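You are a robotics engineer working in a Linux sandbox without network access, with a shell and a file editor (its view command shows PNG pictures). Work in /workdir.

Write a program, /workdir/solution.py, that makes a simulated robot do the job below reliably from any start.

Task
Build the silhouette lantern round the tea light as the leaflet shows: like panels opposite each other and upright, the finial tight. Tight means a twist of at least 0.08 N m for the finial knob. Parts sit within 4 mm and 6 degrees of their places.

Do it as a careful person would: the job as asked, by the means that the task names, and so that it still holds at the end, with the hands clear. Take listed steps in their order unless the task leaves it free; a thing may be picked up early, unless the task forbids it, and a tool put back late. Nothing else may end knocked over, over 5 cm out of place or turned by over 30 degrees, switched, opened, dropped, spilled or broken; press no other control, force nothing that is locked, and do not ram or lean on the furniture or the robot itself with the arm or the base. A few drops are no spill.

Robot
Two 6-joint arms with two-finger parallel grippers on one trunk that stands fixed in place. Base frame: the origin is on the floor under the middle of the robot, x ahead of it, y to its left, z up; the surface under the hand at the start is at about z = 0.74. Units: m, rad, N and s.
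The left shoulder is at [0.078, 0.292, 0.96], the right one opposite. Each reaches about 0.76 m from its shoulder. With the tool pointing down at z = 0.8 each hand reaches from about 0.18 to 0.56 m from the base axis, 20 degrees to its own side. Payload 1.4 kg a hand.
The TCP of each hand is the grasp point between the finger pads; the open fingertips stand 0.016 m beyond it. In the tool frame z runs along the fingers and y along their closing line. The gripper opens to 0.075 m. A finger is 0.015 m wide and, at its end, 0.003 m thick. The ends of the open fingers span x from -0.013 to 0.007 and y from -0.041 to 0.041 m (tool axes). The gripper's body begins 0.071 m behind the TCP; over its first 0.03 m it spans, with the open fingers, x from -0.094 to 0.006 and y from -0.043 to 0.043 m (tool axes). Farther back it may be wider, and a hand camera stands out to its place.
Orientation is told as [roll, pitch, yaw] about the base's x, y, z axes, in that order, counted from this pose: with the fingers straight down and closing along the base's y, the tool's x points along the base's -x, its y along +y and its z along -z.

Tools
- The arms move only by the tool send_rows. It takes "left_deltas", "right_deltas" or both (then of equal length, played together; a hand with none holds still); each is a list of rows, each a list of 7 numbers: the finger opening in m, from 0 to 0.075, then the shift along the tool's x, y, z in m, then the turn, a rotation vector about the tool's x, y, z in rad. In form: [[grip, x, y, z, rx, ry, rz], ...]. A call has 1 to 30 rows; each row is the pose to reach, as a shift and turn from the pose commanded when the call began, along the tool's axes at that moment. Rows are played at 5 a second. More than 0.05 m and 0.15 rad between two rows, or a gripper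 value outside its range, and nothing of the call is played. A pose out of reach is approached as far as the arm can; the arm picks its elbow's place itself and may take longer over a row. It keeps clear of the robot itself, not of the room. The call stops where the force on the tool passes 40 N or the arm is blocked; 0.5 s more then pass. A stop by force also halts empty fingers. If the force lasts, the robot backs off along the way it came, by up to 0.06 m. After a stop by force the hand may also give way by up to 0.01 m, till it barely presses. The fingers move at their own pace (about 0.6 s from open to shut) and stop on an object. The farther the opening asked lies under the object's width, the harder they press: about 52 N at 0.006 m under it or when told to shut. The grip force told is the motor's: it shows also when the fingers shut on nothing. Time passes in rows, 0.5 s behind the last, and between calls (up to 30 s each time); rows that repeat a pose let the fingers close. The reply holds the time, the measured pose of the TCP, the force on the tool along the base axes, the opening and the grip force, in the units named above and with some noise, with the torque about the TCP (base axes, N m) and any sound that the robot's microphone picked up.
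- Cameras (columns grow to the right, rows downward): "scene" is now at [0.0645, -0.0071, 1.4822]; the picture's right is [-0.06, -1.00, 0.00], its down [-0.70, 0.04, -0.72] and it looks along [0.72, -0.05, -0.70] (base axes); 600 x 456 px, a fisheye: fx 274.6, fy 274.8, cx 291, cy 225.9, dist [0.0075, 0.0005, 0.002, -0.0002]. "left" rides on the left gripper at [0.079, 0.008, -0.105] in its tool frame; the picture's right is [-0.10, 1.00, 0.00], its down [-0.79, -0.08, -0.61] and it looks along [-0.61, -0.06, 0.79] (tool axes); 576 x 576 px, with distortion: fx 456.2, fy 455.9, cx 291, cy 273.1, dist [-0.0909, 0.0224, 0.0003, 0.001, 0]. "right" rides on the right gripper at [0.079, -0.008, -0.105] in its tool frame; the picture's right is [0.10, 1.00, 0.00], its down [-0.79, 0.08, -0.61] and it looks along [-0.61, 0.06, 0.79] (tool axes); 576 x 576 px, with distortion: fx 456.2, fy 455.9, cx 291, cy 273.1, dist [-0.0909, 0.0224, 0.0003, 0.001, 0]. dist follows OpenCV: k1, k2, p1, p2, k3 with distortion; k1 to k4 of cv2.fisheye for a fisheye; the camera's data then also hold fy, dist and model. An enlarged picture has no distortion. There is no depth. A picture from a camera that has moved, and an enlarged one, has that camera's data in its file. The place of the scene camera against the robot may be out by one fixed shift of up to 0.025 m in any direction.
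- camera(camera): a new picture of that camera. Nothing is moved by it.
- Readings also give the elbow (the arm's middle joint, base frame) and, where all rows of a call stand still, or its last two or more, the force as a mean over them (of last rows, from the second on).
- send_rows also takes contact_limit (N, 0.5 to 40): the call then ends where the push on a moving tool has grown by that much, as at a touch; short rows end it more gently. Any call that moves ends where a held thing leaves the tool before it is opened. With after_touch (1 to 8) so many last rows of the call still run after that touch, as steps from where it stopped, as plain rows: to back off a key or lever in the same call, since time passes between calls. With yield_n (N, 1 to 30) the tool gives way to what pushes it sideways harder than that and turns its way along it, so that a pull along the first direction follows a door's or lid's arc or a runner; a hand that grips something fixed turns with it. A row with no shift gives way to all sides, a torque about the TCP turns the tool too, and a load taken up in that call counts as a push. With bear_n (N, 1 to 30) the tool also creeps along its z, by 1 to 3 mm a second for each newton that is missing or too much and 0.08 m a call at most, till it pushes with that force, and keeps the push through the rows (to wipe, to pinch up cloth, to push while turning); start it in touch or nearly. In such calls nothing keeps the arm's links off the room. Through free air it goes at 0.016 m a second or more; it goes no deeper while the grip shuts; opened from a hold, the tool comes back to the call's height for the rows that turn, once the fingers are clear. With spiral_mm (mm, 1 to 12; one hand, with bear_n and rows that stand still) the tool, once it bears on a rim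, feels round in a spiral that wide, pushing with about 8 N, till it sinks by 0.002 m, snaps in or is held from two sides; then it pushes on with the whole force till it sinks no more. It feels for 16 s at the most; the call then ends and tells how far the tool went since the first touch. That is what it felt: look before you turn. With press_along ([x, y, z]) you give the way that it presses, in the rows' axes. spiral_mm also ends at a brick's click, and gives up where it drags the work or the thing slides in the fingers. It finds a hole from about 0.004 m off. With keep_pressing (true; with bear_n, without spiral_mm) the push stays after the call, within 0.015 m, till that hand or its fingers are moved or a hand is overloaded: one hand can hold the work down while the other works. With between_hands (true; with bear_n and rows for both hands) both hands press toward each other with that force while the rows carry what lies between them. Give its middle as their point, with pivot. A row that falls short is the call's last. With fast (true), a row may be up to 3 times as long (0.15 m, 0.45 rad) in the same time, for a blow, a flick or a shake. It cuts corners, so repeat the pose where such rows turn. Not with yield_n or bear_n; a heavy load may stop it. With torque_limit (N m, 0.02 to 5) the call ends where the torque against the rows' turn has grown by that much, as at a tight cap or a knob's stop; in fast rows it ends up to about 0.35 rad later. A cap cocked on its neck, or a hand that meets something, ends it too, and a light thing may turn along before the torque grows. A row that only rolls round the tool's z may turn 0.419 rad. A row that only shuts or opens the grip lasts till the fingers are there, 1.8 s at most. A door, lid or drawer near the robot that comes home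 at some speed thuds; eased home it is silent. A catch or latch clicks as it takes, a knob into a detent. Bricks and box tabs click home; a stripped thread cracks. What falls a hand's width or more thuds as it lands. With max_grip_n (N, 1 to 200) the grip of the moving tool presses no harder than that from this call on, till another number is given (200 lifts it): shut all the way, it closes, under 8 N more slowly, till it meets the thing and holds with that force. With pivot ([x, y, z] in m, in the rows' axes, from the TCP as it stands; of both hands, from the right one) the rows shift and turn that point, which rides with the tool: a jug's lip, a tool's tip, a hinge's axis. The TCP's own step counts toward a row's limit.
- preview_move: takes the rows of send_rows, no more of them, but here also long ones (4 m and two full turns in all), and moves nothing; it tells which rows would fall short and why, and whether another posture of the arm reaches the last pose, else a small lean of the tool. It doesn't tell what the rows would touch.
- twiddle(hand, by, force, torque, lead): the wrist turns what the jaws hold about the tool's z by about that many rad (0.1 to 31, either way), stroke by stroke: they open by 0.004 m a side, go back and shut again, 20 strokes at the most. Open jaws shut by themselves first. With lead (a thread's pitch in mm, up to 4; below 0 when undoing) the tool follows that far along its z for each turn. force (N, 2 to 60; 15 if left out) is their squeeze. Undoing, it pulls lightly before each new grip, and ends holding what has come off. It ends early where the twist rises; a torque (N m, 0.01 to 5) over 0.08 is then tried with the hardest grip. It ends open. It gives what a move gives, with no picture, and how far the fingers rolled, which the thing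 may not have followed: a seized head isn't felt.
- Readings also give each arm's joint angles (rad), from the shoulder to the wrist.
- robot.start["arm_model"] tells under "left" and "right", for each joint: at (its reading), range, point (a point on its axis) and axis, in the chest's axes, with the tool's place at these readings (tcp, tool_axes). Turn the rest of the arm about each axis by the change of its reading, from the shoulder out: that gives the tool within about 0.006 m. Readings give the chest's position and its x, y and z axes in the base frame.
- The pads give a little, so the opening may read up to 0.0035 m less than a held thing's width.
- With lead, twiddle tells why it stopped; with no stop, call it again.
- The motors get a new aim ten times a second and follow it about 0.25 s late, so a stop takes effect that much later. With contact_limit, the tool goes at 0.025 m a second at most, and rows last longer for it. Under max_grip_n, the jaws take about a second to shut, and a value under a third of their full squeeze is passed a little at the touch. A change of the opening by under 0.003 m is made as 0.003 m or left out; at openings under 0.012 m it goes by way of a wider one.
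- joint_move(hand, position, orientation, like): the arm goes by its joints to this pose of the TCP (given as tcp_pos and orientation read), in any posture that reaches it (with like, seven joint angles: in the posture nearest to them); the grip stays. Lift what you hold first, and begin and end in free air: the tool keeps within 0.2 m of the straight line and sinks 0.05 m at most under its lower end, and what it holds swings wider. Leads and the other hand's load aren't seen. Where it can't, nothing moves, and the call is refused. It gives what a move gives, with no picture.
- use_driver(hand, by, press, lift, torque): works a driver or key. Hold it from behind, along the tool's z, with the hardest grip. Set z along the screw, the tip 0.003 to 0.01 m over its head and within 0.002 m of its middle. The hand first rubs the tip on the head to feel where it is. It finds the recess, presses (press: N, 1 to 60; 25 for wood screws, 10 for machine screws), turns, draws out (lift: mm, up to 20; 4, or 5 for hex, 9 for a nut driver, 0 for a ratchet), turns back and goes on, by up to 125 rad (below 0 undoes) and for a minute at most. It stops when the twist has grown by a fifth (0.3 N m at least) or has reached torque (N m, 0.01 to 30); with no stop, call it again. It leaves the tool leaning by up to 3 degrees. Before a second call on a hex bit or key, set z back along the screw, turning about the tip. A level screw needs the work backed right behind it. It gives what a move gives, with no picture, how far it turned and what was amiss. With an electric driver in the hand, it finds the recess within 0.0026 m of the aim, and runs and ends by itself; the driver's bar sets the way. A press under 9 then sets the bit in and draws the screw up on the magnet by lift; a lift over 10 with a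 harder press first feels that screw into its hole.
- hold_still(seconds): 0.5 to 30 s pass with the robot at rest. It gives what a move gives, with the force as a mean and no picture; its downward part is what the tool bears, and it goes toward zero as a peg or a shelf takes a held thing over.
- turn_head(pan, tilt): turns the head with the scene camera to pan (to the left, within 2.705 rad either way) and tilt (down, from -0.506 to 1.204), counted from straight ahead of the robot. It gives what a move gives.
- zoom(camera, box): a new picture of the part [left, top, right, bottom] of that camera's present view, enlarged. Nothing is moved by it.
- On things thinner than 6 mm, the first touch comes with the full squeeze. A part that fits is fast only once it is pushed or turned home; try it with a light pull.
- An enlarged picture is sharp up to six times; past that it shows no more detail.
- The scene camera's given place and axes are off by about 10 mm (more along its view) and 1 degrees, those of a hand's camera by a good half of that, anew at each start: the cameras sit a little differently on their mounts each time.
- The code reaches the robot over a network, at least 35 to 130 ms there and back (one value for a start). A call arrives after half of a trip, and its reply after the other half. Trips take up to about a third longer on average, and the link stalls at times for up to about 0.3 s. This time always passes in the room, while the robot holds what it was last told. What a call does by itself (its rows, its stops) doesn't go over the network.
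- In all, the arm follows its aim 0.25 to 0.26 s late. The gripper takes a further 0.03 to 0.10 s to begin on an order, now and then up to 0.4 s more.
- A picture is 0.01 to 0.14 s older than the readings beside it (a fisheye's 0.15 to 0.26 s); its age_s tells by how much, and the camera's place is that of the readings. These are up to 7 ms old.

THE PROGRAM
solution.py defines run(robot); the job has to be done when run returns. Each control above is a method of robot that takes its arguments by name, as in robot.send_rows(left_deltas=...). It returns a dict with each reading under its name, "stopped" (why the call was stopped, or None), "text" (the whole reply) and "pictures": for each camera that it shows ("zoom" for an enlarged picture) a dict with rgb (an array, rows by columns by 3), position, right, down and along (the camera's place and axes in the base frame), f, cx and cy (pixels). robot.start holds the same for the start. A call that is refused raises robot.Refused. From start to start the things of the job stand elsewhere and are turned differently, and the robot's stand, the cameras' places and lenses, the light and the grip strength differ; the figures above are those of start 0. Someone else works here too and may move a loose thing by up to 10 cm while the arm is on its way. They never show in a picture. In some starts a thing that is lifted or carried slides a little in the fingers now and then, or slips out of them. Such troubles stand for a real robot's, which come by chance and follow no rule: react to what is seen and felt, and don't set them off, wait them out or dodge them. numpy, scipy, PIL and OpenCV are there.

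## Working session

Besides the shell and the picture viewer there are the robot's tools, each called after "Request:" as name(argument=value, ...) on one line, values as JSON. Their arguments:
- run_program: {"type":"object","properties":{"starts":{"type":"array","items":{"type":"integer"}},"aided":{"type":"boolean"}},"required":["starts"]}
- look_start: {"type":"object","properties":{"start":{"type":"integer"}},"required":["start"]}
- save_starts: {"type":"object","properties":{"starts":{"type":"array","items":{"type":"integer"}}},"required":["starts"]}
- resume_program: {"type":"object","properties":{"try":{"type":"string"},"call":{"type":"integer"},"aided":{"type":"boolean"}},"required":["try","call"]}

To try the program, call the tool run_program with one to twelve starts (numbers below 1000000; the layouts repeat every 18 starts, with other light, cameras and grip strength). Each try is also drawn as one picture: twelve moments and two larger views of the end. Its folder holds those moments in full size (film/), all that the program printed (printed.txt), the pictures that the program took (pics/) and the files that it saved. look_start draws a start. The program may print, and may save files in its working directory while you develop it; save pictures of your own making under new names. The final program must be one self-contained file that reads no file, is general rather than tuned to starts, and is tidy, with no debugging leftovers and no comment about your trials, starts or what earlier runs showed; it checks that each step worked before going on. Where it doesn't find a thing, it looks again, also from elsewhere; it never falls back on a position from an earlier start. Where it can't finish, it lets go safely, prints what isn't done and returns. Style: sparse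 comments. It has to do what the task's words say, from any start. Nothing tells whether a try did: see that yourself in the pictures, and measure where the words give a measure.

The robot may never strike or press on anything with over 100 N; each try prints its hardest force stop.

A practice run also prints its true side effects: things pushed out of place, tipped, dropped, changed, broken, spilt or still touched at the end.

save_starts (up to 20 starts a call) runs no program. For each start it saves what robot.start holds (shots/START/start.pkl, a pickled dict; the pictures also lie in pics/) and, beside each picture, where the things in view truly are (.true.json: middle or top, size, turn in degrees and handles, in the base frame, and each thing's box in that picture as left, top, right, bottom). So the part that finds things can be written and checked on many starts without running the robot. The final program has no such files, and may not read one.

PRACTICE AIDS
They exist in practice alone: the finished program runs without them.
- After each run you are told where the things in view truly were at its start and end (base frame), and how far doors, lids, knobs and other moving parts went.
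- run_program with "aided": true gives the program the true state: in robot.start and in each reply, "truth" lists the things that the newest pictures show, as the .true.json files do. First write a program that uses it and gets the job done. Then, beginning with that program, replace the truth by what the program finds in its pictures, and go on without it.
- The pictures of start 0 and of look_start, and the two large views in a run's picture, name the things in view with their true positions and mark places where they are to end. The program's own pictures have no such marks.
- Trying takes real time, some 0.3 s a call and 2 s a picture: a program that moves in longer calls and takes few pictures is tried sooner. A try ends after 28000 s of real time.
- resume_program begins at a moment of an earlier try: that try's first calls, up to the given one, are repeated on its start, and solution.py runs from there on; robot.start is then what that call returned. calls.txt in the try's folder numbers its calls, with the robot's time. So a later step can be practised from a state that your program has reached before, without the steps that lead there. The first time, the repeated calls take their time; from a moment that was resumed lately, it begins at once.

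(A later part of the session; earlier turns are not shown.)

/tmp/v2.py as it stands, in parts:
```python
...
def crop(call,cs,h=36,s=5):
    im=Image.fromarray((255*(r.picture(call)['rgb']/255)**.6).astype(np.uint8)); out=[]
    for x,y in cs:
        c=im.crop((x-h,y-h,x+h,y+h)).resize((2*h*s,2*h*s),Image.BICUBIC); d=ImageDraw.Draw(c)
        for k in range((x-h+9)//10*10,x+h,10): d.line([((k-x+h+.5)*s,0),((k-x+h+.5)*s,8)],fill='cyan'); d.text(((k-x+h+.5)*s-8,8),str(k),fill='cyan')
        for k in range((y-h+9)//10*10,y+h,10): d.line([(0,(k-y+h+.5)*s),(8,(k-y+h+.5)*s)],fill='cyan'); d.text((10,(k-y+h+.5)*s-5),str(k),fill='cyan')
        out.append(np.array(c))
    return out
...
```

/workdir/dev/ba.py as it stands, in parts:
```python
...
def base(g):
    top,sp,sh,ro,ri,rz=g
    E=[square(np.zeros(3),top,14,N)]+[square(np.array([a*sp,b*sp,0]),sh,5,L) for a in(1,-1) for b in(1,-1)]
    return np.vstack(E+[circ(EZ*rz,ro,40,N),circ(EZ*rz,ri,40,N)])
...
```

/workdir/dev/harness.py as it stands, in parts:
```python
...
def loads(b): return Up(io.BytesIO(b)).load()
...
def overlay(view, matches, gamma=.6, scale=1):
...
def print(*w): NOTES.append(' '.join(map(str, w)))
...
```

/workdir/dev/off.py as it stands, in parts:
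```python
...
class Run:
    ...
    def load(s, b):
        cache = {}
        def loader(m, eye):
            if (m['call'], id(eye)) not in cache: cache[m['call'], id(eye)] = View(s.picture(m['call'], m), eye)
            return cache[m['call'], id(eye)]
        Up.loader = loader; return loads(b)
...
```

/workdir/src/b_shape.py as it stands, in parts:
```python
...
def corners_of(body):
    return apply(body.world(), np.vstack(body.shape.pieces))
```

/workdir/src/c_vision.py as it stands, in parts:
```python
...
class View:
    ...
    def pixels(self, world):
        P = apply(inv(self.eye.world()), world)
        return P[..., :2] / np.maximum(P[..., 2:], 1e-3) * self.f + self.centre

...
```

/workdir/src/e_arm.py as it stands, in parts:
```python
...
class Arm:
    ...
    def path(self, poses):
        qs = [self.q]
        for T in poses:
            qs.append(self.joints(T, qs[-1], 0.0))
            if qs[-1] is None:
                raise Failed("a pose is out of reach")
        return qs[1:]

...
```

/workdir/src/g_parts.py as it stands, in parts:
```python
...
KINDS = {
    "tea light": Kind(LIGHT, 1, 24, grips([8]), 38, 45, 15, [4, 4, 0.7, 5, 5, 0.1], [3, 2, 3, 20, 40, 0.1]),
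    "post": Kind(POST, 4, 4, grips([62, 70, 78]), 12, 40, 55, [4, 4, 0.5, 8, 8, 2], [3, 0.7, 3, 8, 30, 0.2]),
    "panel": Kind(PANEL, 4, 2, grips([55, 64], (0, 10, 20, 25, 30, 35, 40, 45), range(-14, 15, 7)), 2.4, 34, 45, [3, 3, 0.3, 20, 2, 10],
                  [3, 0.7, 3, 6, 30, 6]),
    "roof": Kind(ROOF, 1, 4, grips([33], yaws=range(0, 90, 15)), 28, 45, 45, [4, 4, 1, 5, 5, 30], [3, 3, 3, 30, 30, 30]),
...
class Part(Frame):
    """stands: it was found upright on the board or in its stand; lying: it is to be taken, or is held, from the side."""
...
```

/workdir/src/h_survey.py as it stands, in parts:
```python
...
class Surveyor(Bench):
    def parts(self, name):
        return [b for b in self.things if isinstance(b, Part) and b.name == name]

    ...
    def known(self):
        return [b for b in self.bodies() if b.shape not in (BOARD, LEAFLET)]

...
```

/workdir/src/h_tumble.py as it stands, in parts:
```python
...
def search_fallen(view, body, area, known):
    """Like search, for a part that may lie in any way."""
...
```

```bash
cd /workdir && cat src/i_carry.py src/j_run.py
```

```text
# ---------------------------------------------------------------- taking, handing over and setting down

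class Handler(Finder):
    def spot(self, arm, part):
        """Finds a part from the hand that hovers over it or holds it."""
        view, before = arm.view(corners_of(part), 0.018), part.T
        spread = part.kind.play if part.parent else part.kind.slack
        lines = [span(2.6 * s, step) if s > 2 * step else [0] for s, step in zip(spread * MM, (0.0012,) * 3 + (0.014,) * 3)]
        if part.kind is KINDS["panel"]:
            lines[0], lines[3] = span(0.006, 0.002), span(0.12, 0.02)
        part.T = before @ inv(part.world()) @ seek([view], part, self.bodies(), part.world() @ grid(*lines))[0]
        support = self.measure([view], {part: spread}, 0.002)
        note("spot", part.name, support, twist_of(inv(before) @ part.T) * 1000)
        if support < 0.45:
            part.T, part.doubtful = before, not part.parent
            raise Failed("the %s isn't where it was" % part.name)

    def take(self, part, uses):
        """Has a hand hold the part for one of its uses; tells the arm and that use's place."""
        if part.lying:
            self.right(part, uses)
        for arm in self.arms:
            if arm.load is part:
                poses, place = self.best_use(self.open_room(arm, part), part, inv(part.T), uses)[1]
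                break
        else:
            part.T, part.parent, part.seat = part.world(), None, None
            arm, R, grip, (poses, place) = self.plan(part, uses, self.arms)
            self.pick(arm, part, R, grip)
        self.set_errand(arm, [P @ inv(part.T) for P in poses])
        return arm, place

    def pick(self, arm, part, R, grip):
        part.T = part.T @ R
        self.picks.append((arm, part.T @ grip))
        arm.set_grip(part.kind.wide, max_grip_n=part.kind.force)
        above = part.headroom(part.T @ grip) * EZ
        self.go(arm, nudged(part.T @ grip, above))
        self.spot(arm, part)
        self.grasp(arm, part, part.kind, grip, above)
        arm.rise(part.kind.rise + 0.005)
        self.get_clear(arm, 2 * MM)

    def grasp(self, arm, part, kind, grip, above):
        """Comes down on a part from above, shuts the fingers on it and takes it for the hand's load."""
        goal = part.world() @ grip
        arm.reach(nudged(goal, above), 2.5 * MM)
        arm.reach(goal, 1.5 * MM)
        miss, there = twist_of(inv(arm.hand.T) @ goal), np.linalg.norm(gap(arm.hand.T, goal)[:3]) < 0.009
        if there:
            arm.set_grip(0)
            arm.play([], rest=3)
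        note("take", arm.name, np.round(np.arcsin(grip[0, 2]) / DEG), miss * 1000, arm.width)
        if not there or not max(kind.width - 0.006, 0.0006) < arm.width < kind.width + 0.002:
            arm.set_grip(kind.wide)
            arm.slide(nudged(arm.hand.T, above))
            raise Failed("the fingers don't get hold of the " + part.name)
        part.T = twist(miss if part.shape is ROOF else miss * [1, 0, 1, 0, 1, 0]) @ inv(grip)
        part.parent, arm.load, arm.girth = arm.hand, part, kind.width

    def release(self, arm):
        arm.relax()
        part = arm.unload()
        arm.set_grip(part.kind.free)
        arm.rise(part.headroom(arm.hand.T))

    def get_clear(self, arm, margin=0.012):
        if arm.grip == 0 and not arm.load:
            arm.set_grip(min(arm.width + 0.015, OPEN))
        for _ in range(6):
            if self.room(arm).clearance(arm.q) < margin:
                arm.rise(0.02)

    def right(self, part, uses):
        """Takes a lying part from the side. A long one is handed to the other hand, which takes it from the top;
        a short one, or one that can't be handed over, is set down in the open."""
        holds = {arm: self.holds_for(arm, part, uses) if part.shape in (POST, PANEL) else [] for arm in self.arms}
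        if not part.parent:
            try:
                giver, R, grip, _ = self.plan(part, [([], None)], [arm for arm in self.arms if holds[self.other(arm)]])
            except Failed:
                giver, R, grip, _ = self.plan(part, [([], None)], self.arms)
            self.pick(giver, part, R, grip)
        giver, = [arm for arm in self.arms if arm.load is part]
        self.spot(giver, part)
        meeting = self.meeting(giver, holds[self.other(giver)])
        if meeting is None:
            self.set_down(giver)
            raise Failed("the %s is to be taken anew" % part.name)
        self.hand_over(giver, *meeting)

    def holds_for(self, arm, part, uses):
        """The best few grips from the top with which an arm could fit a part, and their costs."""
        room, stand_in = self.open_room(arm, part), Part(part.name, part.T)
        holds = [(cost + self.best_use(room, stand_in, grip, uses)[0], grip) for cost, grip in stand_in.kind.holds]
        return sorted((hold for hold in holds if hold[0] < np.inf), key=lambda hold: hold[0])[:8]

    def meeting(self, giver, holds):
        """Joint positions of the giver, a turn of its load and the other hand's grip, at which both are at ease."""
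        part, taker, rng = giver.load, self.other(giver), np.random.default_rng()
        kind, best = KINDS[part.name], (np.inf, None)
        own, room = Room(giver, self.things + [self.trunk]), self.open_room(taker, part)
        for _ in range(500 * bool(holds)):
            x, y, z, yaw, lean, roll = rng.uniform([0.25, -0.1, 0.88, -2, 0, -0.8], [0.45, 0.15, 1.05, 0.3, 1.4, 0.8])
            T = pose([x, y * giver.side, z], upright(yaw * giver.side, lean) @ turn(roll * EX))
            q = giver.joints(T, margin=0.15)
            if q is None or own.clearance(q) < 0.035:
                continue
            P, near = T @ part.T, Room(taker, [Frame(T, shape=giver.hand.shape)])
            for (cost, grip), R in product(holds, kind.turns):
                H, cost = P @ R @ grip, cost + own.trouble(T, giver.width)
                if cost < best[0] and H[:3, 2] @ unit(H[:3, 3] - taker.points[1]) > 0.2:
                    cost += room.troubles([H, nudged(H, 0.06 * P[:3, 2])], kind.wide)
                    apart = near.clearance(taker.joints(H), kind.wide) if cost < best[0] else 0
                    if apart > 0.012 and cost + 0.06 / apart < best[0]:
                        best = cost + 0.06 / apart, (q, R, grip)
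        note("meeting", best[0], best[1] and giver.tool(best[1][0])[:3, 2:].T)
        return best[1]

    def hand_over(self, giver, q, R, grip):
        part, taker = giver.load, self.other(giver)
        kind, wide = KINDS[part.name], part.kind.wide
        self.park(taker)
        self.travel(giver, q)
        self.spot(giver, part)
        grip, up = R @ grip, part.world()[:3, 2]
        above = part.headroom(part.world() @ grip, up) * up
        taker.set_grip(kind.wide, max_grip_n=kind.force)
        self.travel(taker, taker.joints(nudged(part.world() @ grip, above)))
        for _ in range(2):
            taker.reach(nudged(part.world() @ grip, above), 2.5 * MM)
            if not self.locate(taker, taker.view(corners_of(part), 0.018), part, 0.008):
                raise Failed("the %s isn't seen in the other hand" % part.name)
            note("meet", part.support, gap(taker.tool(taker.q), taker.hand.T) * 1000)
            taker.learn(False)
        self.grasp(taker, part, kind, grip, above)
        part.T, part.lying, giver.load = part.T @ R, False, None
        giver.set_grip(wide)
        giver.slide(giver.hand.T @ pose(-0.04 * EZ))
        self.park(giver)

    def set_down(self, arm):
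        """Sets the load down on a free spot of the board: a short part as upright as can be, a long one as flat."""
        part, rng, best = arm.load, np.random.default_rng(), (np.inf, None)
        room, corners = self.open_room(arm, part), np.vstack(part.shape.pieces)
        for _ in range(4000):
            x, y, yaw, lean = rng.uniform([*(0.04 - BOARD_HALF), -2, -0.6], [*(BOARD_HALF - 0.04), 2, 0.9])
            P = pose(R=upright(yaw, lean)) @ part.T
            P[:3, 3] = apply(self.area[0], [x, y, -(corners @ P[2, :3]).min()]) - P[:3, :3] @ corners.mean(0) * [1, 1, 0]
            tilt, T = np.arccos(P[2, 2].clip(-1, 1)), P @ inv(part.T)
            fault = abs(P[2, 2]) if part.shape in (POST, PANEL) else tilt if tilt < 0.45 else 1 + abs(P[2, 2]) + 0.3 * P[0, 2]
            cost = 10 * fault + 5 * abs(P[1, 3])
            if cost < best[0] and off_the_board(T, part.kind.free):
                cost += 0.03 / max(room.distance(placed(part.shape, P)) - 0.01, 1e-6)
                if cost < best[0]:
                    best = min(best, (cost + room.troubles([T, nudged(T, 0.05 * EZ)], part.kind.free), P), key=lambda b: b[0])
        if best[0] > 100:
            raise Failed("no place to set the %s down" % part.name)
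        note("set down", best[0], best[1][:3, 3] * 1000, best[1][:3, 2])
        self.go(arm, nudged(best[1], 0.05 * EZ) @ inv(part.T))
        arm.push(nudged(best[1], -2 * MM * EZ), 10, ANY, -EZ, ANY)
        self.release(arm)


# ---------------------------------------------------------------- the job

class Job(Fitter):
    def __init__(self, robot):
        super().__init__(robot)
        self.steps = [("tea light", None, "fit_light", ())]
        self.steps += [("post", None, "fit_post", (corner,)) for corner in CORNERS]
        self.steps += [("panel", "fir", "fit_panel", (side,)) for side in (EX, -EX)]
        self.steps += [("panel", "butterfly", "fit_panel", (side,)) for side in (EY, -EY)]
        self.steps += [("roof", None, "fit_roof", ()), ("finial", None, "fit_finial", ())]

    def prepare(self):
        self.first_survey()
        for arm in self.arms:
            self.park(arm)
            if not arm.calibrate():
                self.travel(arm, arm.wide)
                if not arm.calibrate():
                    raise Failed("the %s hand's camera doesn't show its fingers" % arm.name)
        for arm in self.arms:
            self.tune(arm)
            note("tuned", len(arm.sightings), arm.lash, arm.errors * 1000)
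        self.trunk.T = pose(np.mean([arm.errors[6:9] for arm in self.arms], 0))

    def attempt(self, name, figure, method, place, fallen_first):
        def order(part):
            x, y, _ = part.world()[:3, 3] - self.base.T[:3, 3]
            return part.parent is None, part.stands == fallen_first, -y if name == "post" else -x

        getattr(self, method)(min(self.loose(name, figure), key=order), *place)

    def recover(self):
        for arm in self.arms:
            self.get_clear(arm)
        self.survey()

    def build(self):
        failures = 0
        while self.steps:
            try:
                if failures:
                    self.recover()
                self.attempt(*self.steps[0], failures < 5)
            except (Failed, self.robot.Refused) as trouble:
                note("TROUBLE", str(trouble))
                failures += 1
                if failures == 8:
                    raise
            else:
                failures, self.steps, self.picks = 0, self.steps[1:], []

    def leave(self):
        """Sets down what the hands hold and takes them away from the work."""
        for arm in self.arms:
            for action in (self.get_clear, self.set_down) * bool(arm.load) + (self.get_clear, self.park):
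                try:
                    action(arm)
                except (Failed, self.robot.Refused) as trouble:
                    print("The %s arm: %s." % (arm.name, trouble))


def run(robot):
    job = Job(robot)
    try:
        job.prepare()
        job.build()
    except (Failed, robot.Refused) as trouble:
        print("Stopped: %s. Not fitted: %s." % (trouble, ", ".join(" ".join(filter(None, s[1::-1])) for s in job.steps)))
    job.leave()
```

```bash
cd /workdir && cat src/i_fit.py; cat dev/main.py dev/drop.py dev/resume.py build.sh
```

```text
# ---------------------------------------------------------------- fitting the parts

class Fitter(Handler):
    def bring(self, arm, place, points):
        """Carries the load to a pose over its place and measures it there."""
        part = arm.load
        self.go(arm, place @ inv(part.T))
        self.watch(arm, apply(place, points))
        self.see(arm)

    def see(self, arm, free=None):
        self.look(corners_of(arm.load), free, arm.load)
        if arm.load.support < 0.4:
            raise Failed("the %s isn't seen in the hand" % arm.load.name)

    def line_up(self, arm, place, point, tolerance, tries=3):
        """Holds the load at a pose, till a point of it is seen within tolerance of where it belongs."""
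        for _ in range(tries):
            arm.reach(place @ inv(arm.load.T), tolerance, apply(arm.load.T, point), 5)
            self.see(arm)
            miss = apply(arm.load.world(), point) - apply(place, point)
            note("line up", miss * 1000, gap(place, arm.load.world())[3:] * 1000, arm.load.support)
            if np.abs(miss * [1, 1, 0.5]).max() < tolerance:
                break

    def lift(self, arm, place, height):
        arm.rise(height - gap(place, arm.load.world())[2])

    def inspect(self, arm, points, free, good, held=None):
        """Looks, if need be from several sides, till what is seen passes a test."""
        tried, expected = [], {body: body.T for body in free}
        for _ in range(3):
            for body in free:
                body.T = expected[body]
            if tried:
                self.watch(arm, points, tried)
            tried.append(self.other(arm).q)
            self.look(points, free, held)
            if good():
                return True
        return False

    def confirm(self, arm, part, place, spread):
        def sits():
            miss = gap(place, part.T)
            note("confirm", part.name, part.support, miss * 1000)
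            return part.support > 0.4 and np.linalg.norm(miss[:3]) < 3.5 * MM and np.linalg.norm(miss[3:]) < 5 * DEG

        part.T = place
        part.fitted = self.inspect(arm, corners_of(part), {part: spread}, sits)
        if part.fitted or part.support > 0.6:
            part.T, part.seat = inv(self.base.T) @ part.T, inv(self.base.T) @ place
            part.parent, part.doubtful = self.base, False
        if not part.fitted:
            raise Failed("the %s doesn't sit in its place" % part.name)

    def stir(self, arm, place, radius, force):
        """Feels round with the load while it bears down, so that it can drop into a place that is just beside it."""
        ring = [nudged(place, [radius * np.cos(a), radius * np.sin(a), 0]) for a in np.arange(13) * np.pi / 6]
        arm.press([P @ inv(arm.load.T) for P in ring + [place]], arm.load.T[:3, 3], -force * EZ)

    def fit_light(self, light):
        arm, seat = self.take(light, light_uses(self.base.T))
        self.bring(arm, nudged(seat, 0.03 * EZ), lathe([(19, 0), (19, 18)], 6))

        def seated():
            self.see(arm)
            miss = gap(seat, light.world())
            note("light down", miss * 1000)
            return miss[2] < 4.2 * MM and np.linalg.norm(miss[:2]) < 2.5 * MM

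        for radius in (2, 3, 4, 3):
            self.line_up(arm, nudged(seat, 0.011 * EZ), ANY, 1.2 * MM)
            arm.push(nudged(seat, -MM * EZ), 5, ANY, -EZ, ANY)
            if not seated():
                self.stir(arm, nudged(seat, 2 * MM * EZ), radius * MM, 0.5)
                if not seated():
                    self.lift(arm, seat, 0.012)
                    continue
            self.release(arm)
            return self.confirm(arm, light, seat, [2, 2, 2, 40, 40, 0.1])
        raise Failed("the tea light doesn't go into the ring")

    def fit_post(self, post, corner):
        """Sets a corner of the tilted post into the socket's corner, and rights it from there."""
        arm, (socket, way) = self.take(post, post_uses(self.base.T, corner))
        low, ahead = 5.7 * MM * way, socket[:3, :3] @ unit(way)

        def offset(tag):
            """How far the low corner stands beyond its place, towards the two walls and up (mm)."""
            self.see(arm)
            P = inv(socket) @ post.world()
            note(tag, (apply(P, low) - low) * (way + EZ) * 1000, turn_of(P) * 1000, post.support)
            return (apply(P, low) - low) * (way + EZ) / MM

        def push(aim, tilt, rows, force, start):
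            arm.push(nudged(post_pose(socket, way, 0, 0, tilt), socket[:3, :3] @ (aim * (way + EZ)) * MM), rows, low, force, start)

        sink, weight = 3, 2
        for _ in range(6):
            self.bring(arm, post_pose(socket, way, 3.5, 20), box((-6, 6), (-6, 6), (-20, 0, 20, 50)))
            self.line_up(arm, post_pose(socket, way, 3.5, 5), low, 2 * MM)
            aim, force = np.array([0.5, 0.5, -sink]), -1.2 * EZ
            push(aim - [4, 4, 0], POST_TILT, 4, force, ANY)
            for last in (False, False, True):
                for side in (0.6, -0.6, 0):
                    force, start = 2 * unit(ahead + side * np.cross(EZ, ahead)) - 0.5 * EZ, force
                    push(aim, POST_TILT, 3, force, start)
                beyond = offset("corner")
                inside = beyond[2] < -3.3
                short, aim[2] = (beyond[:2] < -0.95) & ~inside, min(aim[2], beyond[2])
                if last or beyond[:2].max() > 2.5 or not short.any() and beyond[2] < -1.5:
                    break
                aim += [*(2 * short), -1.5 * (not short.any())]
            if beyond[:2].max() < 2.5 and (inside or beyond[:2].min() > -2.5):
                force, start = 1.2 * ahead - weight * EZ, force
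                push(aim - 2 * EZ, 0, 10, force, start)
                push(-21 * EZ, 0, 6, -2.5 * EZ, force)
                if offset("down")[2] < -16:
                    self.release(arm)
                    return self.confirm(arm, post, nudged(socket, -0.02 * EZ), [0.5, 0.5, 2, 30, 30, 0.2])
                weight = min(weight + 1.5, 5)
            else:
                sink = np.clip(sink + (1.5 if beyond[:2].max() > 2.5 else -1), 1, 7)
            self.lift(arm, socket, 0.02)
        raise Failed("the post doesn't go into its socket")

    def fit_panel(self, panel, side):
        """Hooks the tilted panel's low corner into the first post's groove, levels it, swings its other edge
        into the second groove and lets it down."""
        arm, slot = self.take(panel, panel_uses(self.base.T, side))
        posts = [b for b in self.things if b.shape is POST]
        posts = [min(posts, key=lambda p: np.linalg.norm(p.world()[:3, 3] - apply(slot, s * SOCKET * EX))) for s in (-1, 1)]
        first, back = -32.5 * MM * EX, -0.8 * slot[:3, 0]
        loose = {post: [0.3, 0.3, 0.1, 30, 30, 0.2] for post in posts}

        def offsets(tag):
            """How far each edge stands from the middle of its post's top, along the panel and across it (mm)."""
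            self.see(arm, loose)
            tops = np.array([apply(inv(panel.world()) @ post.world(), 108 * MM * EZ) for post in posts]) / MM
            note(tag, apply(inv(slot) @ panel.world(), first) * 1000, "tops", *tops[:, :2], np.array([b.support for b in [panel] + posts]))
            return np.abs(tops[:, 0]) - 32.5, tops[:, 1]

        def hook():
            self.line_up(arm, panel_pose(slot, -26, 0, 93, 12), first, 1.5 * MM)
            arm.carry(panel_pose(slot, -26, 0, 81, 12))
            arm.push(panel_pose(slot, -33, 0, 81, 12), 4, first, back, ANY)
            for _ in range(4):
                along, across = offsets("hook")
                if 1 < along[0] < 4.5 and abs(across[0]) < 1.8:
                    return True
                if along[0] < 4.5 or abs(across[0]) > 5:
                    return False
                arm.push(panel_pose(slot, -33.5, 6 * np.sign(across[0]), 81, 12), 7, first, back)
                arm.push(panel_pose(slot, -35, 0, 81, 12), 5, first, back)

        def centred(z):
            """With one edge in its groove, wipes the other over its post's face till the post drops onto it."""
            for _ in range(5):
                along, across = offsets("centre")
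                inside = (along > 1) & (along < 5) & (np.abs(across) < np.where(along < 4.4, 3, 1.6))
                if inside.all():
                    return True
                free = inside.argmin()
                if not inside.any() or along[free] < 4.5 or abs(across[free]) > 6:
                    return False
                side = 1 if free else -1
                x = np.clip(-0.5 * side - 0.5 * (apply(inv(slot), panel.world()[:3, 3])[0] / MM + 0.5 * side), -1.5, 1.5)
                level = panel_pose(slot, x - 32.5, 0, z)
                for swing in (4.5 * DEG * side * np.sign(across[free]), 0):
                    arm.slide(swung(level, apply(level, side * first), swing * EZ) @ inv(panel.T), 1.5 * MM)

        def lower():
            arm.push(panel_pose(slot, -36, 0, 78), 10, first, back)
            for x, z in ((-33, 76), (-32.5, 45)):
                arm.carry(panel_pose(slot, x, 0, z))
                if not centred(z):
                    return False
            arm.carry(panel_pose(slot, -32.5, 0, 0))
            self.see(arm, loose)
            return gap(slot, panel.world())[2] < 6 * MM

        for _ in range(6):
            self.bring(arm, panel_pose(slot, -26.5, 0, 102, 12), box((-32, 0, 32), (0,), (-20, 0, 30)))
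            if hook() and lower():
                self.release(arm)
                return self.confirm(arm, panel, slot, [0.03, 1, 2, 30, 10, 10])
            self.lift(arm, slot, 0.102)
        raise Failed("the panel doesn't go into its grooves")

    def fit_roof(self, roof):
        arm, seat = self.take(roof, roof_uses(self.base.T))
        self.bring(arm, nudged(seat, 0.025 * EZ), box((-46, 46), (-46, 46), (0, 8)))
        for radius in (2, 4, 5, 5):
            self.line_up(arm, nudged(seat, 0.012 * EZ), ANY, 1.2 * MM)
            arm.push(nudged(seat, -MM * EZ), 5, ANY, -1.5 * EZ, ANY)
            self.stir(arm, nudged(seat, -MM * EZ), radius * MM, 2)
            self.see(arm)
            miss = gap(seat, roof.world())
            note("roof round", miss * 1000)
            if miss[2] + 0.05 * np.abs(miss[3:5]).sum() < 3 * MM:
                self.release(arm)
                return self.confirm(arm, roof, seat, [2, 2, 2, 30, 30, 30])
        raise Failed("the roof doesn't go over the posts")

    def start_finial(self, finial, roof):
        """Sets the finial on the stud and gives it a first turn."""
        arm, top = self.take(finial, finial_uses(roof.world() @ pose(STUD_TOP * EZ)))
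        loose = {roof: [2, 2, 0.5, 5, 5, 30]}

        def at(height, angle):
            return pose(apply(roof.world(), (STUD_TOP + height * MM) * EZ), top[:3, :3] @ turn(angle * EZ))

        def clear():
            return min(finial.support, roof.support) > 0.55

        def seated(tag):
            miss = apply(inv(roof.world()), finial.world()[:3, 3]) - STUD_TOP * EZ
            note(tag, miss * 1000, twist_of(roof.T) * 1000, finial.support, roof.support)
            return np.linalg.norm(miss[:2]) < 1.1 * MM and miss[2] < -0.4 * MM

        def stroke(start, end, force):
            arm.press([at(-1.5, a) @ inv(finial.T) for a in np.linspace(start, end, 13)[1:]], finial.T[:3, 3], -force * EZ)

        def caught():
            """Once turned, the finial may hold the roof: it is only lifted again where it is plainly off the stud."""
            with suppress(Failed):
                stroke(0.7, -0.7, 2)
                if self.inspect(arm, corners_of(finial), loose, clear, finial) and not seated("turned"):
                    stroke(-0.7, 0.9, 0)
                    return False
            return True

        for _ in range(8):
            self.bring(arm, at(15, 0.7), lathe([(11, -20), (11, 0), (13, 15)], 6))
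            if not self.inspect(arm, corners_of(finial), loose, clear, finial):
                raise Failed("the finial isn't seen over the roof")
            self.line_up(arm, at(3.5, 0.7), ANY, 0.7 * MM)
            arm.push(at(-3, 0.7), 4, ANY, -EZ, ANY)
            if self.inspect(arm, corners_of(finial), loose, clear, finial) and seated("down") and caught():
                if arm.load:
                    self.release(arm)
                finial.seat, finial.parent, finial.doubtful = pose(STUD_TOP * EZ), roof, False
                finial.T = nudged(finial.seat, -1.2 * MM * EZ)
                return
            self.lift(arm, at(0, 0), 0.015)
        raise Failed("the finial doesn't go on the stud")

    def stroke_range(self, room, hold, middle):
        """The angles between which the hand can turn round the finial with ease."""
        def easy(angle):
            q = room.arm.joints(hold(angle), margin=0.1)
            return q is not None and q[2] > 0.65 and room.clearance(q, KINDS["finial"].wide) > 0.02

        ends = [middle, middle]
        for k, step in enumerate((0.1, -0.1)):
            while abs(ends[k] - middle) < 1.45 and easy(middle) and easy(ends[k] + step):
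                ends[k] += step
        return ends

    def plan_strokes(self, finial, roof):
        """The arm, the grip and the middle angle that allow long strokes with little lean."""
        options = []
        for arm in self.arms:
            room = Room(arm, [b for b in self.things if b not in (finial, roof)])
            bearing = np.arctan2(*(finial.world()[:3, 3] - arm.points[0])[1::-1])
            for cost, grip in finial.kind.holds:
                def hold(angle, height=0):
                    return pose(finial.world()[:3, 3] + height * EZ, turn(angle * EZ)) @ grip

                for middle in bearing + np.array([0, -0.4, 0.4]):
                    ends = self.stroke_range(room, hold, middle)
                    trouble = room.trouble(hold(middle, 0.04), finial.kind.wide) + 0.1 * abs(middle - bearing)
                    options.append((cost + trouble + 2 * (ends[1] - ends[0]), arm, grip, middle, ends))
        return min(options, key=lambda option: option[0])[1:]

    def fit_finial(self, finial):
        """Screws the finial down in strokes, till the fingers slip on it at a twist well above the one asked."""
        roof, = self.parts("roof")
        if finial.parent is not roof:
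            self.start_finial(finial, roof)
        arm, grip, angle, ends = self.plan_strokes(finial, roof)
        points, free = np.r_[corners_of(finial), corners_of(roof)], {roof: [2, 2, 0.5, 5, 5, 30], finial: [0.3, 0.3, 0.6, 1, 1, 0.1]}

        def axis(a, centre=None):
            x, y, z = finial.world()[:3, 3]
            return pose([x, y, z] if centre is None else [*centre[:2, 3], z], turn(a * EZ))

        def check():
            if not self.inspect(arm, points, free, lambda: min(finial.support, roof.support) > 0.45):
                self.things.remove(finial)
                raise Failed("the finial isn't seen on the roof")

        self.set_errand(arm, [axis(a) @ grip for a in np.linspace(*ends, 5)])
        arm.set_grip(finial.kind.wide)
        self.go(arm, nudged(axis(angle) @ grip, 0.035 * EZ))
        self.watch(arm, points)
        check()
        arm.reach(nudged(axis(angle) @ grip, 0.035 * EZ), 2.5 * MM)
        arm.slide(axis(angle) @ grip)
        room = Room(arm, [b for b in self.things if b not in (finial, roof)], self.other(arm))
        ends = self.stroke_range(room, lambda a: axis(a) @ grip, angle)
        note("ends", arm.name, np.round(np.arcsin(grip[0, 2]) / DEG), angle, *ends)
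        force = 26
        for _ in range(int(60 / max(ends[0] - ends[1], 0.8))):
            arm.follow(arm.path([axis(a) @ grip for a in np.linspace(angle, ends[0], 18)[1:]]))
            check()
            note("regrip", gap(arm.hand.T, axis(ends[0]) @ grip)[:3] * 1000, (finial.T[:3, 3] - STUD_TOP * EZ) * 1000, twist_of(roof.T) * 1000, finial.support, roof.support)
            arm.reach(axis(ends[0]) @ grip, 1.8 * MM)
            arm.set_grip(0, max_grip_n=force)
            held, depth, twists = inv(arm.hand.T) @ axis(ends[0]), (STUD_TOP - finial.T[2, 3]) / MM, [0, 0]
            for piece in np.array_split(np.linspace(*ends, 25)[1:], 6 if depth > 5.5 else 1):
                arm.press([axis(a, self.base.T) @ inv(held) for a in piece], held[:3, 3], -EZ)
                angle = piece[-1]
                twists.append(arm.reply[arm.name + "_moment"][2])
                if depth > 5.5 and min(twists[-2:]) > np.median(arm.idle_twists or 0.12) + 0.11:
                    note("tight", np.array(twists), np.median(arm.idle_twists or 0.12))
                    return self.leave_finial(arm, finial, roof, free)
            note("stroke", arm.width, np.array(twists))
            if depth < 5.5:
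                arm.idle_twists.append(twists[-1])
            force = min(force + 5 * (depth > 6.8), 40)
            arm.relax()
            arm.set_grip(finial.kind.wide)
        raise Failed("the finial doesn't get tight")

    def leave_finial(self, arm, finial, roof, free):
        """The posts have play in their sockets: stands the lantern straight before letting go."""
        seat = self.base.T @ pose(ROOF_SEAT * EZ)
        arm.relax()
        for _ in range(3):
            self.look(corners_of(roof), free)
            miss = gap(roof.world(), seat) * [1, 1, 0, 0, 0, 1]
            miss[5] = wrap(miss[5], 90 * DEG)
            note("straighten", miss * 1000)
            if np.linalg.norm(miss[:2]) < 1.5 * MM and abs(miss[5]) < 1.5 * DEG:
                break
            before = arm.hand.T
            arm.slide(nudged(swung(before, roof.world()[:3, 3], miss[3:]), miss[:3]))
            roof.T = inv(self.base.T) @ nudged(roof.world(), miss * 0.7)
        arm.relax()
        arm.set_grip(finial.kind.wide)
        arm.rise(0.035)
        finial.fitted = True

_attempt = Job.attempt
def _logged_attempt(s, *a):
    key = '%d' % (11 - len(s.steps))
    while key in STATES: key += '+'
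    checkpoint(key, s); return _attempt(s, *a)
Job.attempt = _logged_attempt
_recover = Job.recover
def _logged_recover(s):
    STATES['r%d' % s.robot.n] = (s.robot.n, dumps(s)); return _recover(s)
Job.recover = _logged_recover
_panorama = panorama
def panorama(robot):
    p = _panorama(robot); Image.fromarray(p['rgb']).save('pano%d.png' % robot.n); p['call'] = 'pano%d' % robot.n; return p
def dev_main(robot):
    if 'STATE' in globals():
        job = restore(robot)
    else:
        job = Job(robot); job.prepare()
    try:
        job.build(); note('DONE', robot.t)
    except Failed as e:
        note('GIVE UP', str(e))
    job.leave()

# dev only: makes the fingers let go in the middle of a call, as a slip would
DROP = []
_play = Arm.play
def _dropping_play(s, aims, rest=1, **options):
    if DROP and s.load and len(aims) > 1:
        DROP[0][0] -= 1
        if DROP[0][0] < 0 and DROP[0][2] in (None, s.load.name):
            _, share, _ = DROP.pop(0); r = s.robot; send = r.__getattr__('send_rows'); width = s.load.kind.width
            def fake(**k):
                key = s.name + '_deltas'; rows = [list(x) for x in k[key]]; n = min(int(share * len(rows)), len(rows) - 1)
                rows = rows[:n + 3]
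                for x in rows[n:]: x[0] = width + 0.008
                del r.send_rows; send(**{key: rows}); note('DROPPED', s.load.name, n, len(k[key]))
                send(**{key: [[width + 0.008] + [0] * 6] * 3})
                return dict(send(**{key: [[0] * 7] * 8}), stopped='the held thing left the tool')
            r.send_rows = fake
    return _play(s, aims, rest, **options)
Arm.play = _dropping_play
import sys,pickle,glob,base64,zlib,os
d=sorted(glob.glob('/workdir/runs/'+sys.argv[1]+'*'))[-1]
S=pickle.load(open(d+'/log.pkl','rb'))['states']
if len(sys.argv)<4: print({k:v[0] for k,v in S.items()}); sys.exit()
open('/tmp/state.py','w').write('STATE = %r\n'%base64.b64encode(zlib.compress(pickle.dumps(S[sys.argv[2]]))))
os.system('/workdir/build.sh /tmp/state.py '+' '.join(sys.argv[3:])); print(os.path.basename(d),'call',S[sys.argv[2]][0])
#!/bin/bash
# ./build.sh            -> final solution.py ; ./build.sh exp.py -> dev build with harness + experiment
cd /workdir
if [ -z "$1" ]; then cat src/*.py > solution.py; else cat src/*.py dev/harness.py "$@" > solution.py; fi
python3 -m py_compile solution.py && wc -l solution.py
```

```bash
cd /workdir && cat dev/harness.py dev/off.py dev/sum.py; ls dev; ls /tmp/*.pkl /tmp/t*.py; cat dev/t7.py /tmp/t8.py; ls runs | tail -30
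```

```text
# ================= development harness
import pickle, io, time, base64, zlib, traceback, copy
from PIL import Image, ImageDraw
np.set_printoptions(suppress=True, linewidth=220, precision=2)
LOG = []
FITS = []
class Rec:
    def __init__(s, robot):
        s._r = robot; s.start = robot.start; s.Refused = robot.Refused; s.n = 0; s.truth = robot.start.get('truth'); s.truths = []; s.t = 0
        LOG.append(('start', {}, strip(robot.start)))
    def __getattr__(s, name):
        fn = getattr(s._r, name)
        def call(**k):
            r = fn(**k); s.n += 1
            s.t = r.get('time', s.t)
            if r.get('pictures') and 'truth' in r: s.truth = r['truth']; s.truths.append(s.truth)
            for p in r.get('pictures', {}).values(): p['call'] = s.n
            LOG.append((name, k, strip(r)))
            odd = [l for l in r.get('text', '').split('\n') if name not in ('zoom', 'camera') and not l.startswith(('time', 'left_', 'right_', 'chest', 'head pan', 'left joints', 'right joints'))]
            if odd or r.get('stopped'): print('   [call %d %s] %s | %s' % (s.n, name, r.get('stopped'), ' / '.join(odd)[:400]))
            return r
        return call
def strip(r):
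    r = {k: v for k, v in r.items() if k != 'truth'}
    r['pictures'] = {n: {k: v for k, v in p.items() if k != 'rgb'} for n, p in r.get('pictures', {}).items()}
    return r
class Pk(pickle.Pickler):
    def persistent_id(s, o):
        if isinstance(o, type) and globals().get(o.__name__) is o and o.__module__ == Frame.__module__: return ('g', o.__name__)
        if isinstance(o, Rec): return ('robot',)
        if isinstance(o, np.ndarray) and o.ndim == 3 and o.dtype == np.uint8: return ('img', o.shape)
        if isinstance(o, Shape):
            for n, v in globals().items():
                if v is o: return ('g', n)
            if getattr(o, 'made', None): return ('made',) + o.made
        if isinstance(o, View): return ('view', o.meta, o.eye)
class Up(pickle.Unpickler):
    robot = None; loader = None
    def persistent_load(s, p):
        if p[0] == 'g': return globals()[p[1]]
        if p[0] == 'robot': return Up.robot
        if p[0] == 'img': return np.zeros(p[1], np.uint8)
        if p[0] == 'made': return globals()[p[1]](*p[2])
        if p[0] == 'view': return Up.loader(p[1], p[2]) if Up.loader else None
def dumps(o):
    b = io.BytesIO(); Pk(b).dump(o); return b.getvalue()
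def loads(b): return Up(io.BytesIO(b)).load()
def tagged(name):
    fn = globals()[name]
    def make(*a):
        sh = fn(*a); sh.made = (name, a); return sh
    globals()[name] = make
tagged('gripper_shape'); tagged('finger_shape')
_vi = View.__init__
def _view_init(s, picture, eye=None):
    _vi(s, picture, eye); s.meta = {k: v for k, v in picture.items() if k != 'rgb'}
View.__init__ = _view_init
_fit = fit
def sname(b):
    return next((n for n, v in globals().items() if v is b.shape), getattr(b.shape, 'made', ('?',))[0])
def fit(views, bodies, reach, pairs, **k):
    k['pairs'] = pairs
    for b in bodies: b.shares = {}
    if not str(views[0].meta.get('call')).startswith('pano'): FITS.append(dumps((views, bodies, reach, k)))
    return _fit(views, bodies, reach, **k)
def overlay(view, matches, gamma=.6, scale=1):
    im = Image.fromarray((255 * (view.rgb / 255) ** gamma).astype(np.uint8))
    if scale != 1: im = im.resize((int(im.width * scale), int(im.height * scale)), Image.BICUBIC)
    d = ImageDraw.Draw(im)
    for v, body, E, found, normal, weight, span, noise in matches:
        if v is view:
            uv = v.pixels(apply(body.world(), E[:, :3])); ok = (abs(((uv - found) * normal).sum(1)) < 1.5 * noise) & (weight > .3)
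            for (x, y), o in zip((uv + .5) * scale, ok): d.rectangle([x - .5, y - .5, x + .5, y + .5], fill=(0, 255, 255) if o else (255, 0, 0))
    return np.array(im)
STATES = {}
def checkpoint(name, job):
    STATES[name] = (job.robot.n, dumps(job)); print('## checkpoint', name, 'call', job.robot.n, 't', job.robot.t)
def run(robot):
    rec = Rec(robot); Up.robot = REC[0] = rec; t = time.process_time()
    try:
        dev_main(rec)
    except Exception:
        print(traceback.format_exc())
    finally:
        print('calls', rec.n, 'cpu', round(time.process_time() - t), 'fits', len(FITS))
        open('notes.txt', 'w').write('\n'.join(NOTES) + '\n'); import builtins; builtins.print(NOTES[-2:][0][-300:])
        pickle.dump(dict(log=LOG, fits=FITS, states=STATES, follows=FOLLOWS), open('log.pkl', 'wb'))

def truth_pose(t, lift):
    return pose(np.array(t['centre']) - [0, 0, lift], turn(t['yaw'] * DEG * EZ))
def from_truth(job):
    tr = {}
    for t in job.robot.truth: tr.setdefault(t['name'], []).append(t)
    c = np.mean([t['centre'] for t in tr['corner post']], 0) * [1, 1, 0] + [-.055, -.1995, .775] if 'lantern base' not in tr else np.array(tr['lantern base'][0]['centre']) + [0, 0, .01]; z = c - [0, 0, .026]
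    job.base = Frame(pose(c), shape=BASE)
    job.posts = [Part('post', pose(z + [.055, .132 + .045 * k, 0])) for k in range(4)]
    at = [(.083, -.15), (-.007, -.25), (.083, -.25), (-.007, -.15)]; Q = turn(90 * DEG * EZ)
    job.panels = [Part('panel', pose(z + [x, y, 0], Q)) for x, y in at]
    job.holders = [Frame(pose(z + [x, y, 0], Q), shape=HOLDER) for x, y in at]
    job.rack = Frame(pose(z + [.055, .1995, 0]), shape=RACK)
    job.roof = Part('roof', truth_pose(tr['lantern roof'][0], .027))
    job.light = Part('tea light', truth_pose(tr['battery tea light'][0], .017))
    job.finial = Part('finial', truth_pose(tr['finial knob'][0], .015))
    job.leaflet = Frame(pose(z + [.17, 0, -.009], turn(15 * DEG * EY)), shape=Shape([box((0, 100), (-260, 260), (0, 275))]))
    job.board = Frame(pose(z), shape=BOARD); job.light.T = pose(job.light.T[:3, 3]); job.finial.T = pose(job.finial.T[:3, 3])
    job.things = [job.base, Frame(job.base.T, shape=HOLES), job.board, job.rack, job.leaflet, job.roof, job.light, job.finial] + job.posts + job.panels + job.holders
def true_of(robot, name, near):
    return min(((t['centre'], t['yaw'], t['tilt']) for t in robot.truth if t['name'] == name), key=lambda t: np.linalg.norm(t[0] - near), default=None)

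REC = [None]
NOTES = []
def print(*w): NOTES.append(' '.join(map(str, w)))
def note(*w):
    print('%4d' % REC[0].n, 'f%d' % len(FITS), *[round(float(x), 4 if abs(x) < .08 else 2) if isinstance(x, (float, np.floating)) else np.round(x, 1) if isinstance(x, np.ndarray) and np.abs(x).max() > 1 else x for x in w])

def restore(robot):
    n, b = pickle.loads(zlib.decompress(base64.b64decode(STATE))); robot.n = n
    return loads(b)
FOLLOWS = []
_follow = Arm.follow
def _logged_follow(s, path, loads=None):
    before = s.q, s.motors, s.sag, s.drag; done = _follow(s, path, loads)
    FOLLOWS.append((REC[0].n, s.name, loads is not None, np.array(path), *before, s.aim, s.q, s.motors, s.load is not None)); return done
Arm.follow = _logged_follow
import glob, sys, json, os
sys.path.insert(0, '/workdir')
for _f in sorted(glob.glob('/workdir/src/*.py')) + ['/workdir/dev/harness.py']: exec(compile(open(_f).read(), _f, 'exec'))
from mont import mont
from builtins import print
class Run:
    def __init__(s, pat):
        s.dir = sorted(glob.glob('/workdir/runs/' + pat + '*'))[-1]
        s.__dict__.update(pickle.load(open(s.dir + '/log.pkl', 'rb')))
        s.pics = [(json.load(open(f)), f[:-5] + '.png') for f in sorted(glob.glob(s.dir + '/pics/*zoom.json'), key=lambda f: int(os.path.basename(f).split('_')[0]))]
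        metas = [e[2]['pictures']['zoom'] for e in s.log if e[0] == 'zoom']
        s.file = {m['call']: p[1] for m, p in zip(metas[::-1], s.pics[::-1])}; s.meta = {m['call']: m for m in metas}
    def picture(s, call, m=None): return dict(m or s.meta[call], rgb=np.array(Image.open(s.file.get(call) or '%s/%s.png' % (s.dir, call)).convert('RGB')))
    def load(s, b):
        cache = {}
        def loader(m, eye):
            if (m['call'], id(eye)) not in cache: cache[m['call'], id(eye)] = View(s.picture(m['call'], m), eye)
            return cache[m['call'], id(eye)]
        Up.loader = loader; return loads(b)
    def refit(s, i, **o):
        views, bodies, reach, k = s.load(s.fits[i]); m = _fit(views, bodies, reach, **k)
        return views, bodies, m
    def show(s, idx, out='/tmp/a.png', cols=3, size=None, **o):
        ims = []
        for i in idx:
            views, bodies, m = s.refit(i); ims += [overlay(v, m, **o) for v in views]
            print(i, [v.meta['call'] for v in views], [(sname(b), round(b.support, 2)) for b in bodies if b.shares])
        mont(ims, out, cols, size)
def job_at(r, call):
    k = max((v[0], n) for n, v in r.states.items() if v[0] <= call)[1]; job = r.load(r.states[k][1]); n0 = r.states[k][0]
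    off = len(r.log) - 1 - int([l for l in open(r.dir + '/notes.txt') if l.startswith('calls')][0].split()[1])
    for e in r.log[n0 + off:call + off + 1]:
        if 'left_tcp_pos' in e[2]:
            for a in job.arms: a.note(e[2])
    return job
rawfit = _fit
import sys,glob,re
for d in sorted(glob.glob('/workdir/runs/'+sys.argv[1]+'*')):
    L=open(d+'/notes.txt').read().split('\n'); cps=[l.split() for l in L if l.startswith('## checkpoint')]
    end=[l for l in L if l.startswith('calls')]; calls=[int(c[4]) for c in cps]+[int(end[0].split()[1])]
    print(d.split('/')[-1],'DONE' if any(re.search(r'f\d+ DONE',l) for l in L) else 'NOT DONE',end[0],'|',' '.join('%s:%d'%(c[2],b-a) for c,a,b in zip(cps,calls,calls[1:])))
    for l in L:
        m=re.search(r'slid\? \S+ (\S+) (\S+)',l)
        if re.search(r'TROUBLE|\[call|Error|Failed|Dropped|tight|Refused',l) or m and float(m[2])>float(m[1])+.02 and max(abs(float(x)) for x in l.split("[")[1].split("]")[0].split()[:3])>7 or 'base moved' in l and max(map(lambda x:abs(float(x)),l.split('[')[1][:-1].split()[:2]))>2: print('   ',l[:230])
ba.py
ba2.py
basefit.py
common.py
drop.py
ed.py
exp1.py
exp10.py
exp11.py
exp12.py
exp2.py
exp3.py
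exp4.py
exp5.py
exp6.py
exp7.py
exp8.py
exp9.py
fake.py
fall_proto.py
fing.py
fric.py
grip.py
harness.py
kfit.py
kin.py
lash.py
main.py
off.py
pan.py
plans.py
plot.py
resume.py
sum.py
t6.py
t7.py
trk.py
/tmp/012_start0.pkl
/tmp/012_start8.pkl
/tmp/028_start100.pkl
/tmp/028_start101.pkl
/tmp/028_start102.pkl
/tmp/028_start103.pkl
/tmp/028_start104.pkl
/tmp/028_start105.pkl
/tmp/028_start106.pkl
/tmp/028_start107.pkl
/tmp/fing.pkl
/tmp/obs.pkl
/tmp/t.py
/tmp/t1.py
/tmp/t10.py
/tmp/t2.py
/tmp/t3.py
/tmp/t4.py
/tmp/t5.py
/tmp/t6.py
/tmp/t7.py
/tmp/t8.pkl
/tmp/t8.py
/tmp/t9.py
/tmp/things18.pkl
/tmp/things19.pkl
/tmp/things20.pkl
/tmp/things21.pkl
/tmp/things22.pkl
/tmp/things23.pkl
/tmp/things25.pkl
/tmp/things28.pkl
/tmp/things29.pkl
/tmp/things30.pkl
/tmp/things31.pkl
/tmp/things32.pkl
from dev.off import *
exec(open('/tmp/fall.py').read())
def one(pat):
    meta,f,b=pickle.load(open('/tmp/%s.pkl'%pat,'rb')); job=loads(b)
    view=View(dict(meta,rgb=np.array(Image.open(f).convert('RGB'))),job.head)
    job.things=[b for b in job.things if not isinstance(b,Part) or b.quality>=.6]; ms=[]; out=[]
    for name in ('roof','panel','post','tea light','finial'):
        while len(job.parts(name))<KINDS[name].count:
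            part=Part(name,np.eye(4)); t=time.time(); merit,like=search_fallen(view,part,job.area,job.known())
            out.append('%s %.2f %.2f t%d %.0fs'%(name,merit,like,np.degrees(np.arccos(part.T[2,2])),time.time()-t))
            if like<.3: break
            job.things.append(part); ms+=part.m
    print(pat[-3:],' | '.join(out),flush=True)
    im=overlay(view,ms,.65); c=view.pixels(job.base.T[:3,3]).astype(int)
    return np.array(Image.fromarray(im).crop((c[0]-480,c[1]-250,c[0]+520,c[1]+280)))
if __name__=='__main__':
    import multiprocessing as mp
    with mp.Pool(2) as Q: ims=Q.map(one,['028_start%d'%k for k in range(100,108)],1)
    for k in range(2): Image.fromarray(np.vstack([np.hstack(ims[4*k+2*j:4*k+2*j+2]) for j in range(2)])).save('/tmp/d%d.png'%k)
from dev.off import *
NAMES={'corner post':'post','fir tree panel':'panel','butterfly panel':'panel','battery tea light':'tea light','finial knob':'finial','lantern roof':'roof'}
def cases(pat):
    r=Run(pat); D=pickle.load(open(r.dir+'/drops.pkl','rb')); return [(pat,k) for k,s in enumerate(D['shots']) if len(s[2])==2 and sys.argv[2] in s[0]['name']]
def setup(pat,k):
    r=Run(pat); D=pickle.load(open(r.dir+'/drops.pkl','rb')); job=r.load(r.states['end'][1]); t,point,eyes=D['shots'][k]
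    views=[View(r.picture(c),Frame(E)) for c,E,H,m in eyes]
    return job,t,point,views,D
def one(a):
    job,t,point,views,D=setup(*a); name=NAMES[t['name']]; part=Part(name,np.eye(4)); t0=time.time()
    known=[b for b in job.things if b.shape not in (BOARD,LEAFLET,BASE,HOLES,RACK,HOLDER)]; rng=np.random.default_rng(int(sys.argv[1]))
    o=views[0].eye.world()[:3,3]; p=point+rng.normal(size=3)*.006; p=o+(p-o)*(BOARD_TOP+.01-o[2])/(p[2]-o[2])
    part.T,merit=tumble(views,part.shape,known,p)
    for v in views: v.eye.spread=np.array([2,2,.5,3,3,5])*MM
    part.spread=np.array([2,2,2,50,50,50])*MM; m=rawfit(views,job.things+[part],0.002,[(v,part) for v in views])
    c=corners_of(part); mid=apply(part.T,(np.vstack(part.shape.pieces).min(0)+np.vstack(part.shape.pieces).max(0))/2)
    s='%s %d %-9s merit %.2f sup %.2f err %s tilt %3.0f/%3.0f low %.0f %.0fs'%(a[0][-3:],a[1],name,merit,part.support,((mid-point)*1000).round(),np.degrees(np.arccos(part.T[2,2])),t['tilt'],(c[:,2].min()-BOARD_TOP)*1000,time.time()-t0)
    return s,[overlay(v,m) for v in views],part.T
if __name__=='__main__':
    import multiprocessing as mp
    C=sum([cases('028_start%d'%k) for k in (101,102,104,105,107)],[])
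    with mp.Pool(2) as Q: out=Q.map(one,C,1)
    for i,o in enumerate(out): print(i,o[0])
    pickle.dump((C,out),open('/tmp/t8.pkl','wb'))
026_start72
026_start73
026_start74
026_start75
027_start68
027_start71
027_start73
027_start74
027_start75
027_start76
027_start77
027_start80
027_start81
027_start82
028_start100
028_start101
028_start102
028_start103
028_start104
028_start105
028_start106
028_start107
029_start76
029_start83
029_start84
029_start85
029_start86
029_start87
029_start88
029_start89
```

```bash
cd /workdir && cat > dev/t11.py <<'EOF'
from dev.off import *
import dev.off as O
NAMES={'corner post':'post','fir tree panel':'panel','butterfly panel':'panel','battery tea light':'tea light','finial knob':'finial','lantern roof':'roof'}
O.note=lambda *w:None
def one(pat):
    meta,f,b=pickle.load(open('/tmp/%s.pkl'%pat,'rb')); job=loads(b)
    view=View(dict(meta,rgb=np.array(Image.open(f).convert('RGB'))),job.head)
    job.things=[b for b in job.things if not isinstance(b,Part) or b.quality>=.6]; ms=[]; out=[]
    dd='/workdir/runs/%s/drops.pkl'%pat
    D=pickle.load(open(dd,'rb')) if os.path.exists(dd) else dict(shots=[])
    truth=[(NAMES[t['name']],p,t['tilt']) for t,p,_ in D['shots']]
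    for name in ('roof','panel','post','tea light','finial'):
        while len(job.parts(name))<KINDS[name].count:
            part=Part(name,np.eye(4)); t=time.time(); rec=[]
            O.note=lambda *w:rec.append(w)
            ok=search_fallen(view,part,job.area,job.known())
            c=corners_of(part); mid=(c.min(0)+c.max(0))/2
            e=min([(np.linalg.norm(p-mid)*1000,tl) for n,p,tl in truth if n==name],default=(-1,-1))
            out.append('%s m%.2f e%.0f t%d/%d %.0fs'%(name,rec[0][2] if rec else -1,e[0],np.degrees(np.arccos(part.T[2,2])),e[1],time.time()-t))
            if not ok: break
            job.things.append(part); part.spread=np.ones(6)*1e-5; ms+=rawfit([view],job.known(),.001,[(view,part)],stages=(.3,)); part.spread=None
    print(pat[-3:],' | '.join(out),flush=True)
    im=overlay(view,ms,.65); c=view.pixels(job.base.T[:3,3]).astype(int)
    return np.array(Image.fromarray(im).crop((c[0]-480,c[1]-250,c[0]+520,c[1]+280)))
if __name__=='__main__':
    import multiprocessing as mp
    with mp.Pool(2) as Q: ims=Q.map(one,['028_start%d'%k for k in range(100,108)],1)
    for k in range(2): Image.fromarray(np.vstack([np.hstack(ims[4*k+2*j:4*k+2*j+2]) for j in range(2)])).save('/tmp/d%d.png'%k)
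EOF
OMP_NUM_THREADS=1 PYTHONPATH=/workdir timeout 550 python3 dev/t11.py
```

```text
101 panel m0.76 e110 t43/4 3s | finial m0.51 e7 t48/124 1s
102 panel m0.83 e104 t44/7 3s | post m0.68 e273 t29/49 3s | post m0.66 e415 t12/90 2s
100 roof m0.71 e-1 t15/-1 5s | panel m0.80 e-1 t58/-1 3s | panel m0.81 e-1 t49/-1 3s | post m0.60 e-1 t30/-1 2s | post m0.65 e-1 t15/-1 2s | post m0.53 e-1 t30/-1 2s
104 panel m0.72 e109 t13/111 3s | post m0.43 e336 t19/0 2s
103 panel m0.76 e-1 t39/-1 3s | panel m0.66 e-1 t18/-1 3s | post m0.45 e-1 t50/-1 3s | post m0.63 e-1 t39/-1 2s | finial m0.55 e-1 t23/-1 1s
105 roof m0.69 e5 t14/15 5s | panel m0.81 e128 t38/104 2s | panel m0.81 e111 t40/104 2s | post m0.56 e64 t23/97 2s
106 roof m0.55 e-1 t150/-1 4s | panel m0.83 e-1 t44/-1 2s | post m0.66 e-1 t15/-1 2s | post m0.61 e-1 t26/-1 2s | finial m0.63 e-1 t72/-1 1s
107 roof m0.63 e31 t131/132 4s | panel m0.76 e238 t38/67 2s | panel m0.79 e173 t52/67 2s | post m0.49 e331 t51/0 2s
```

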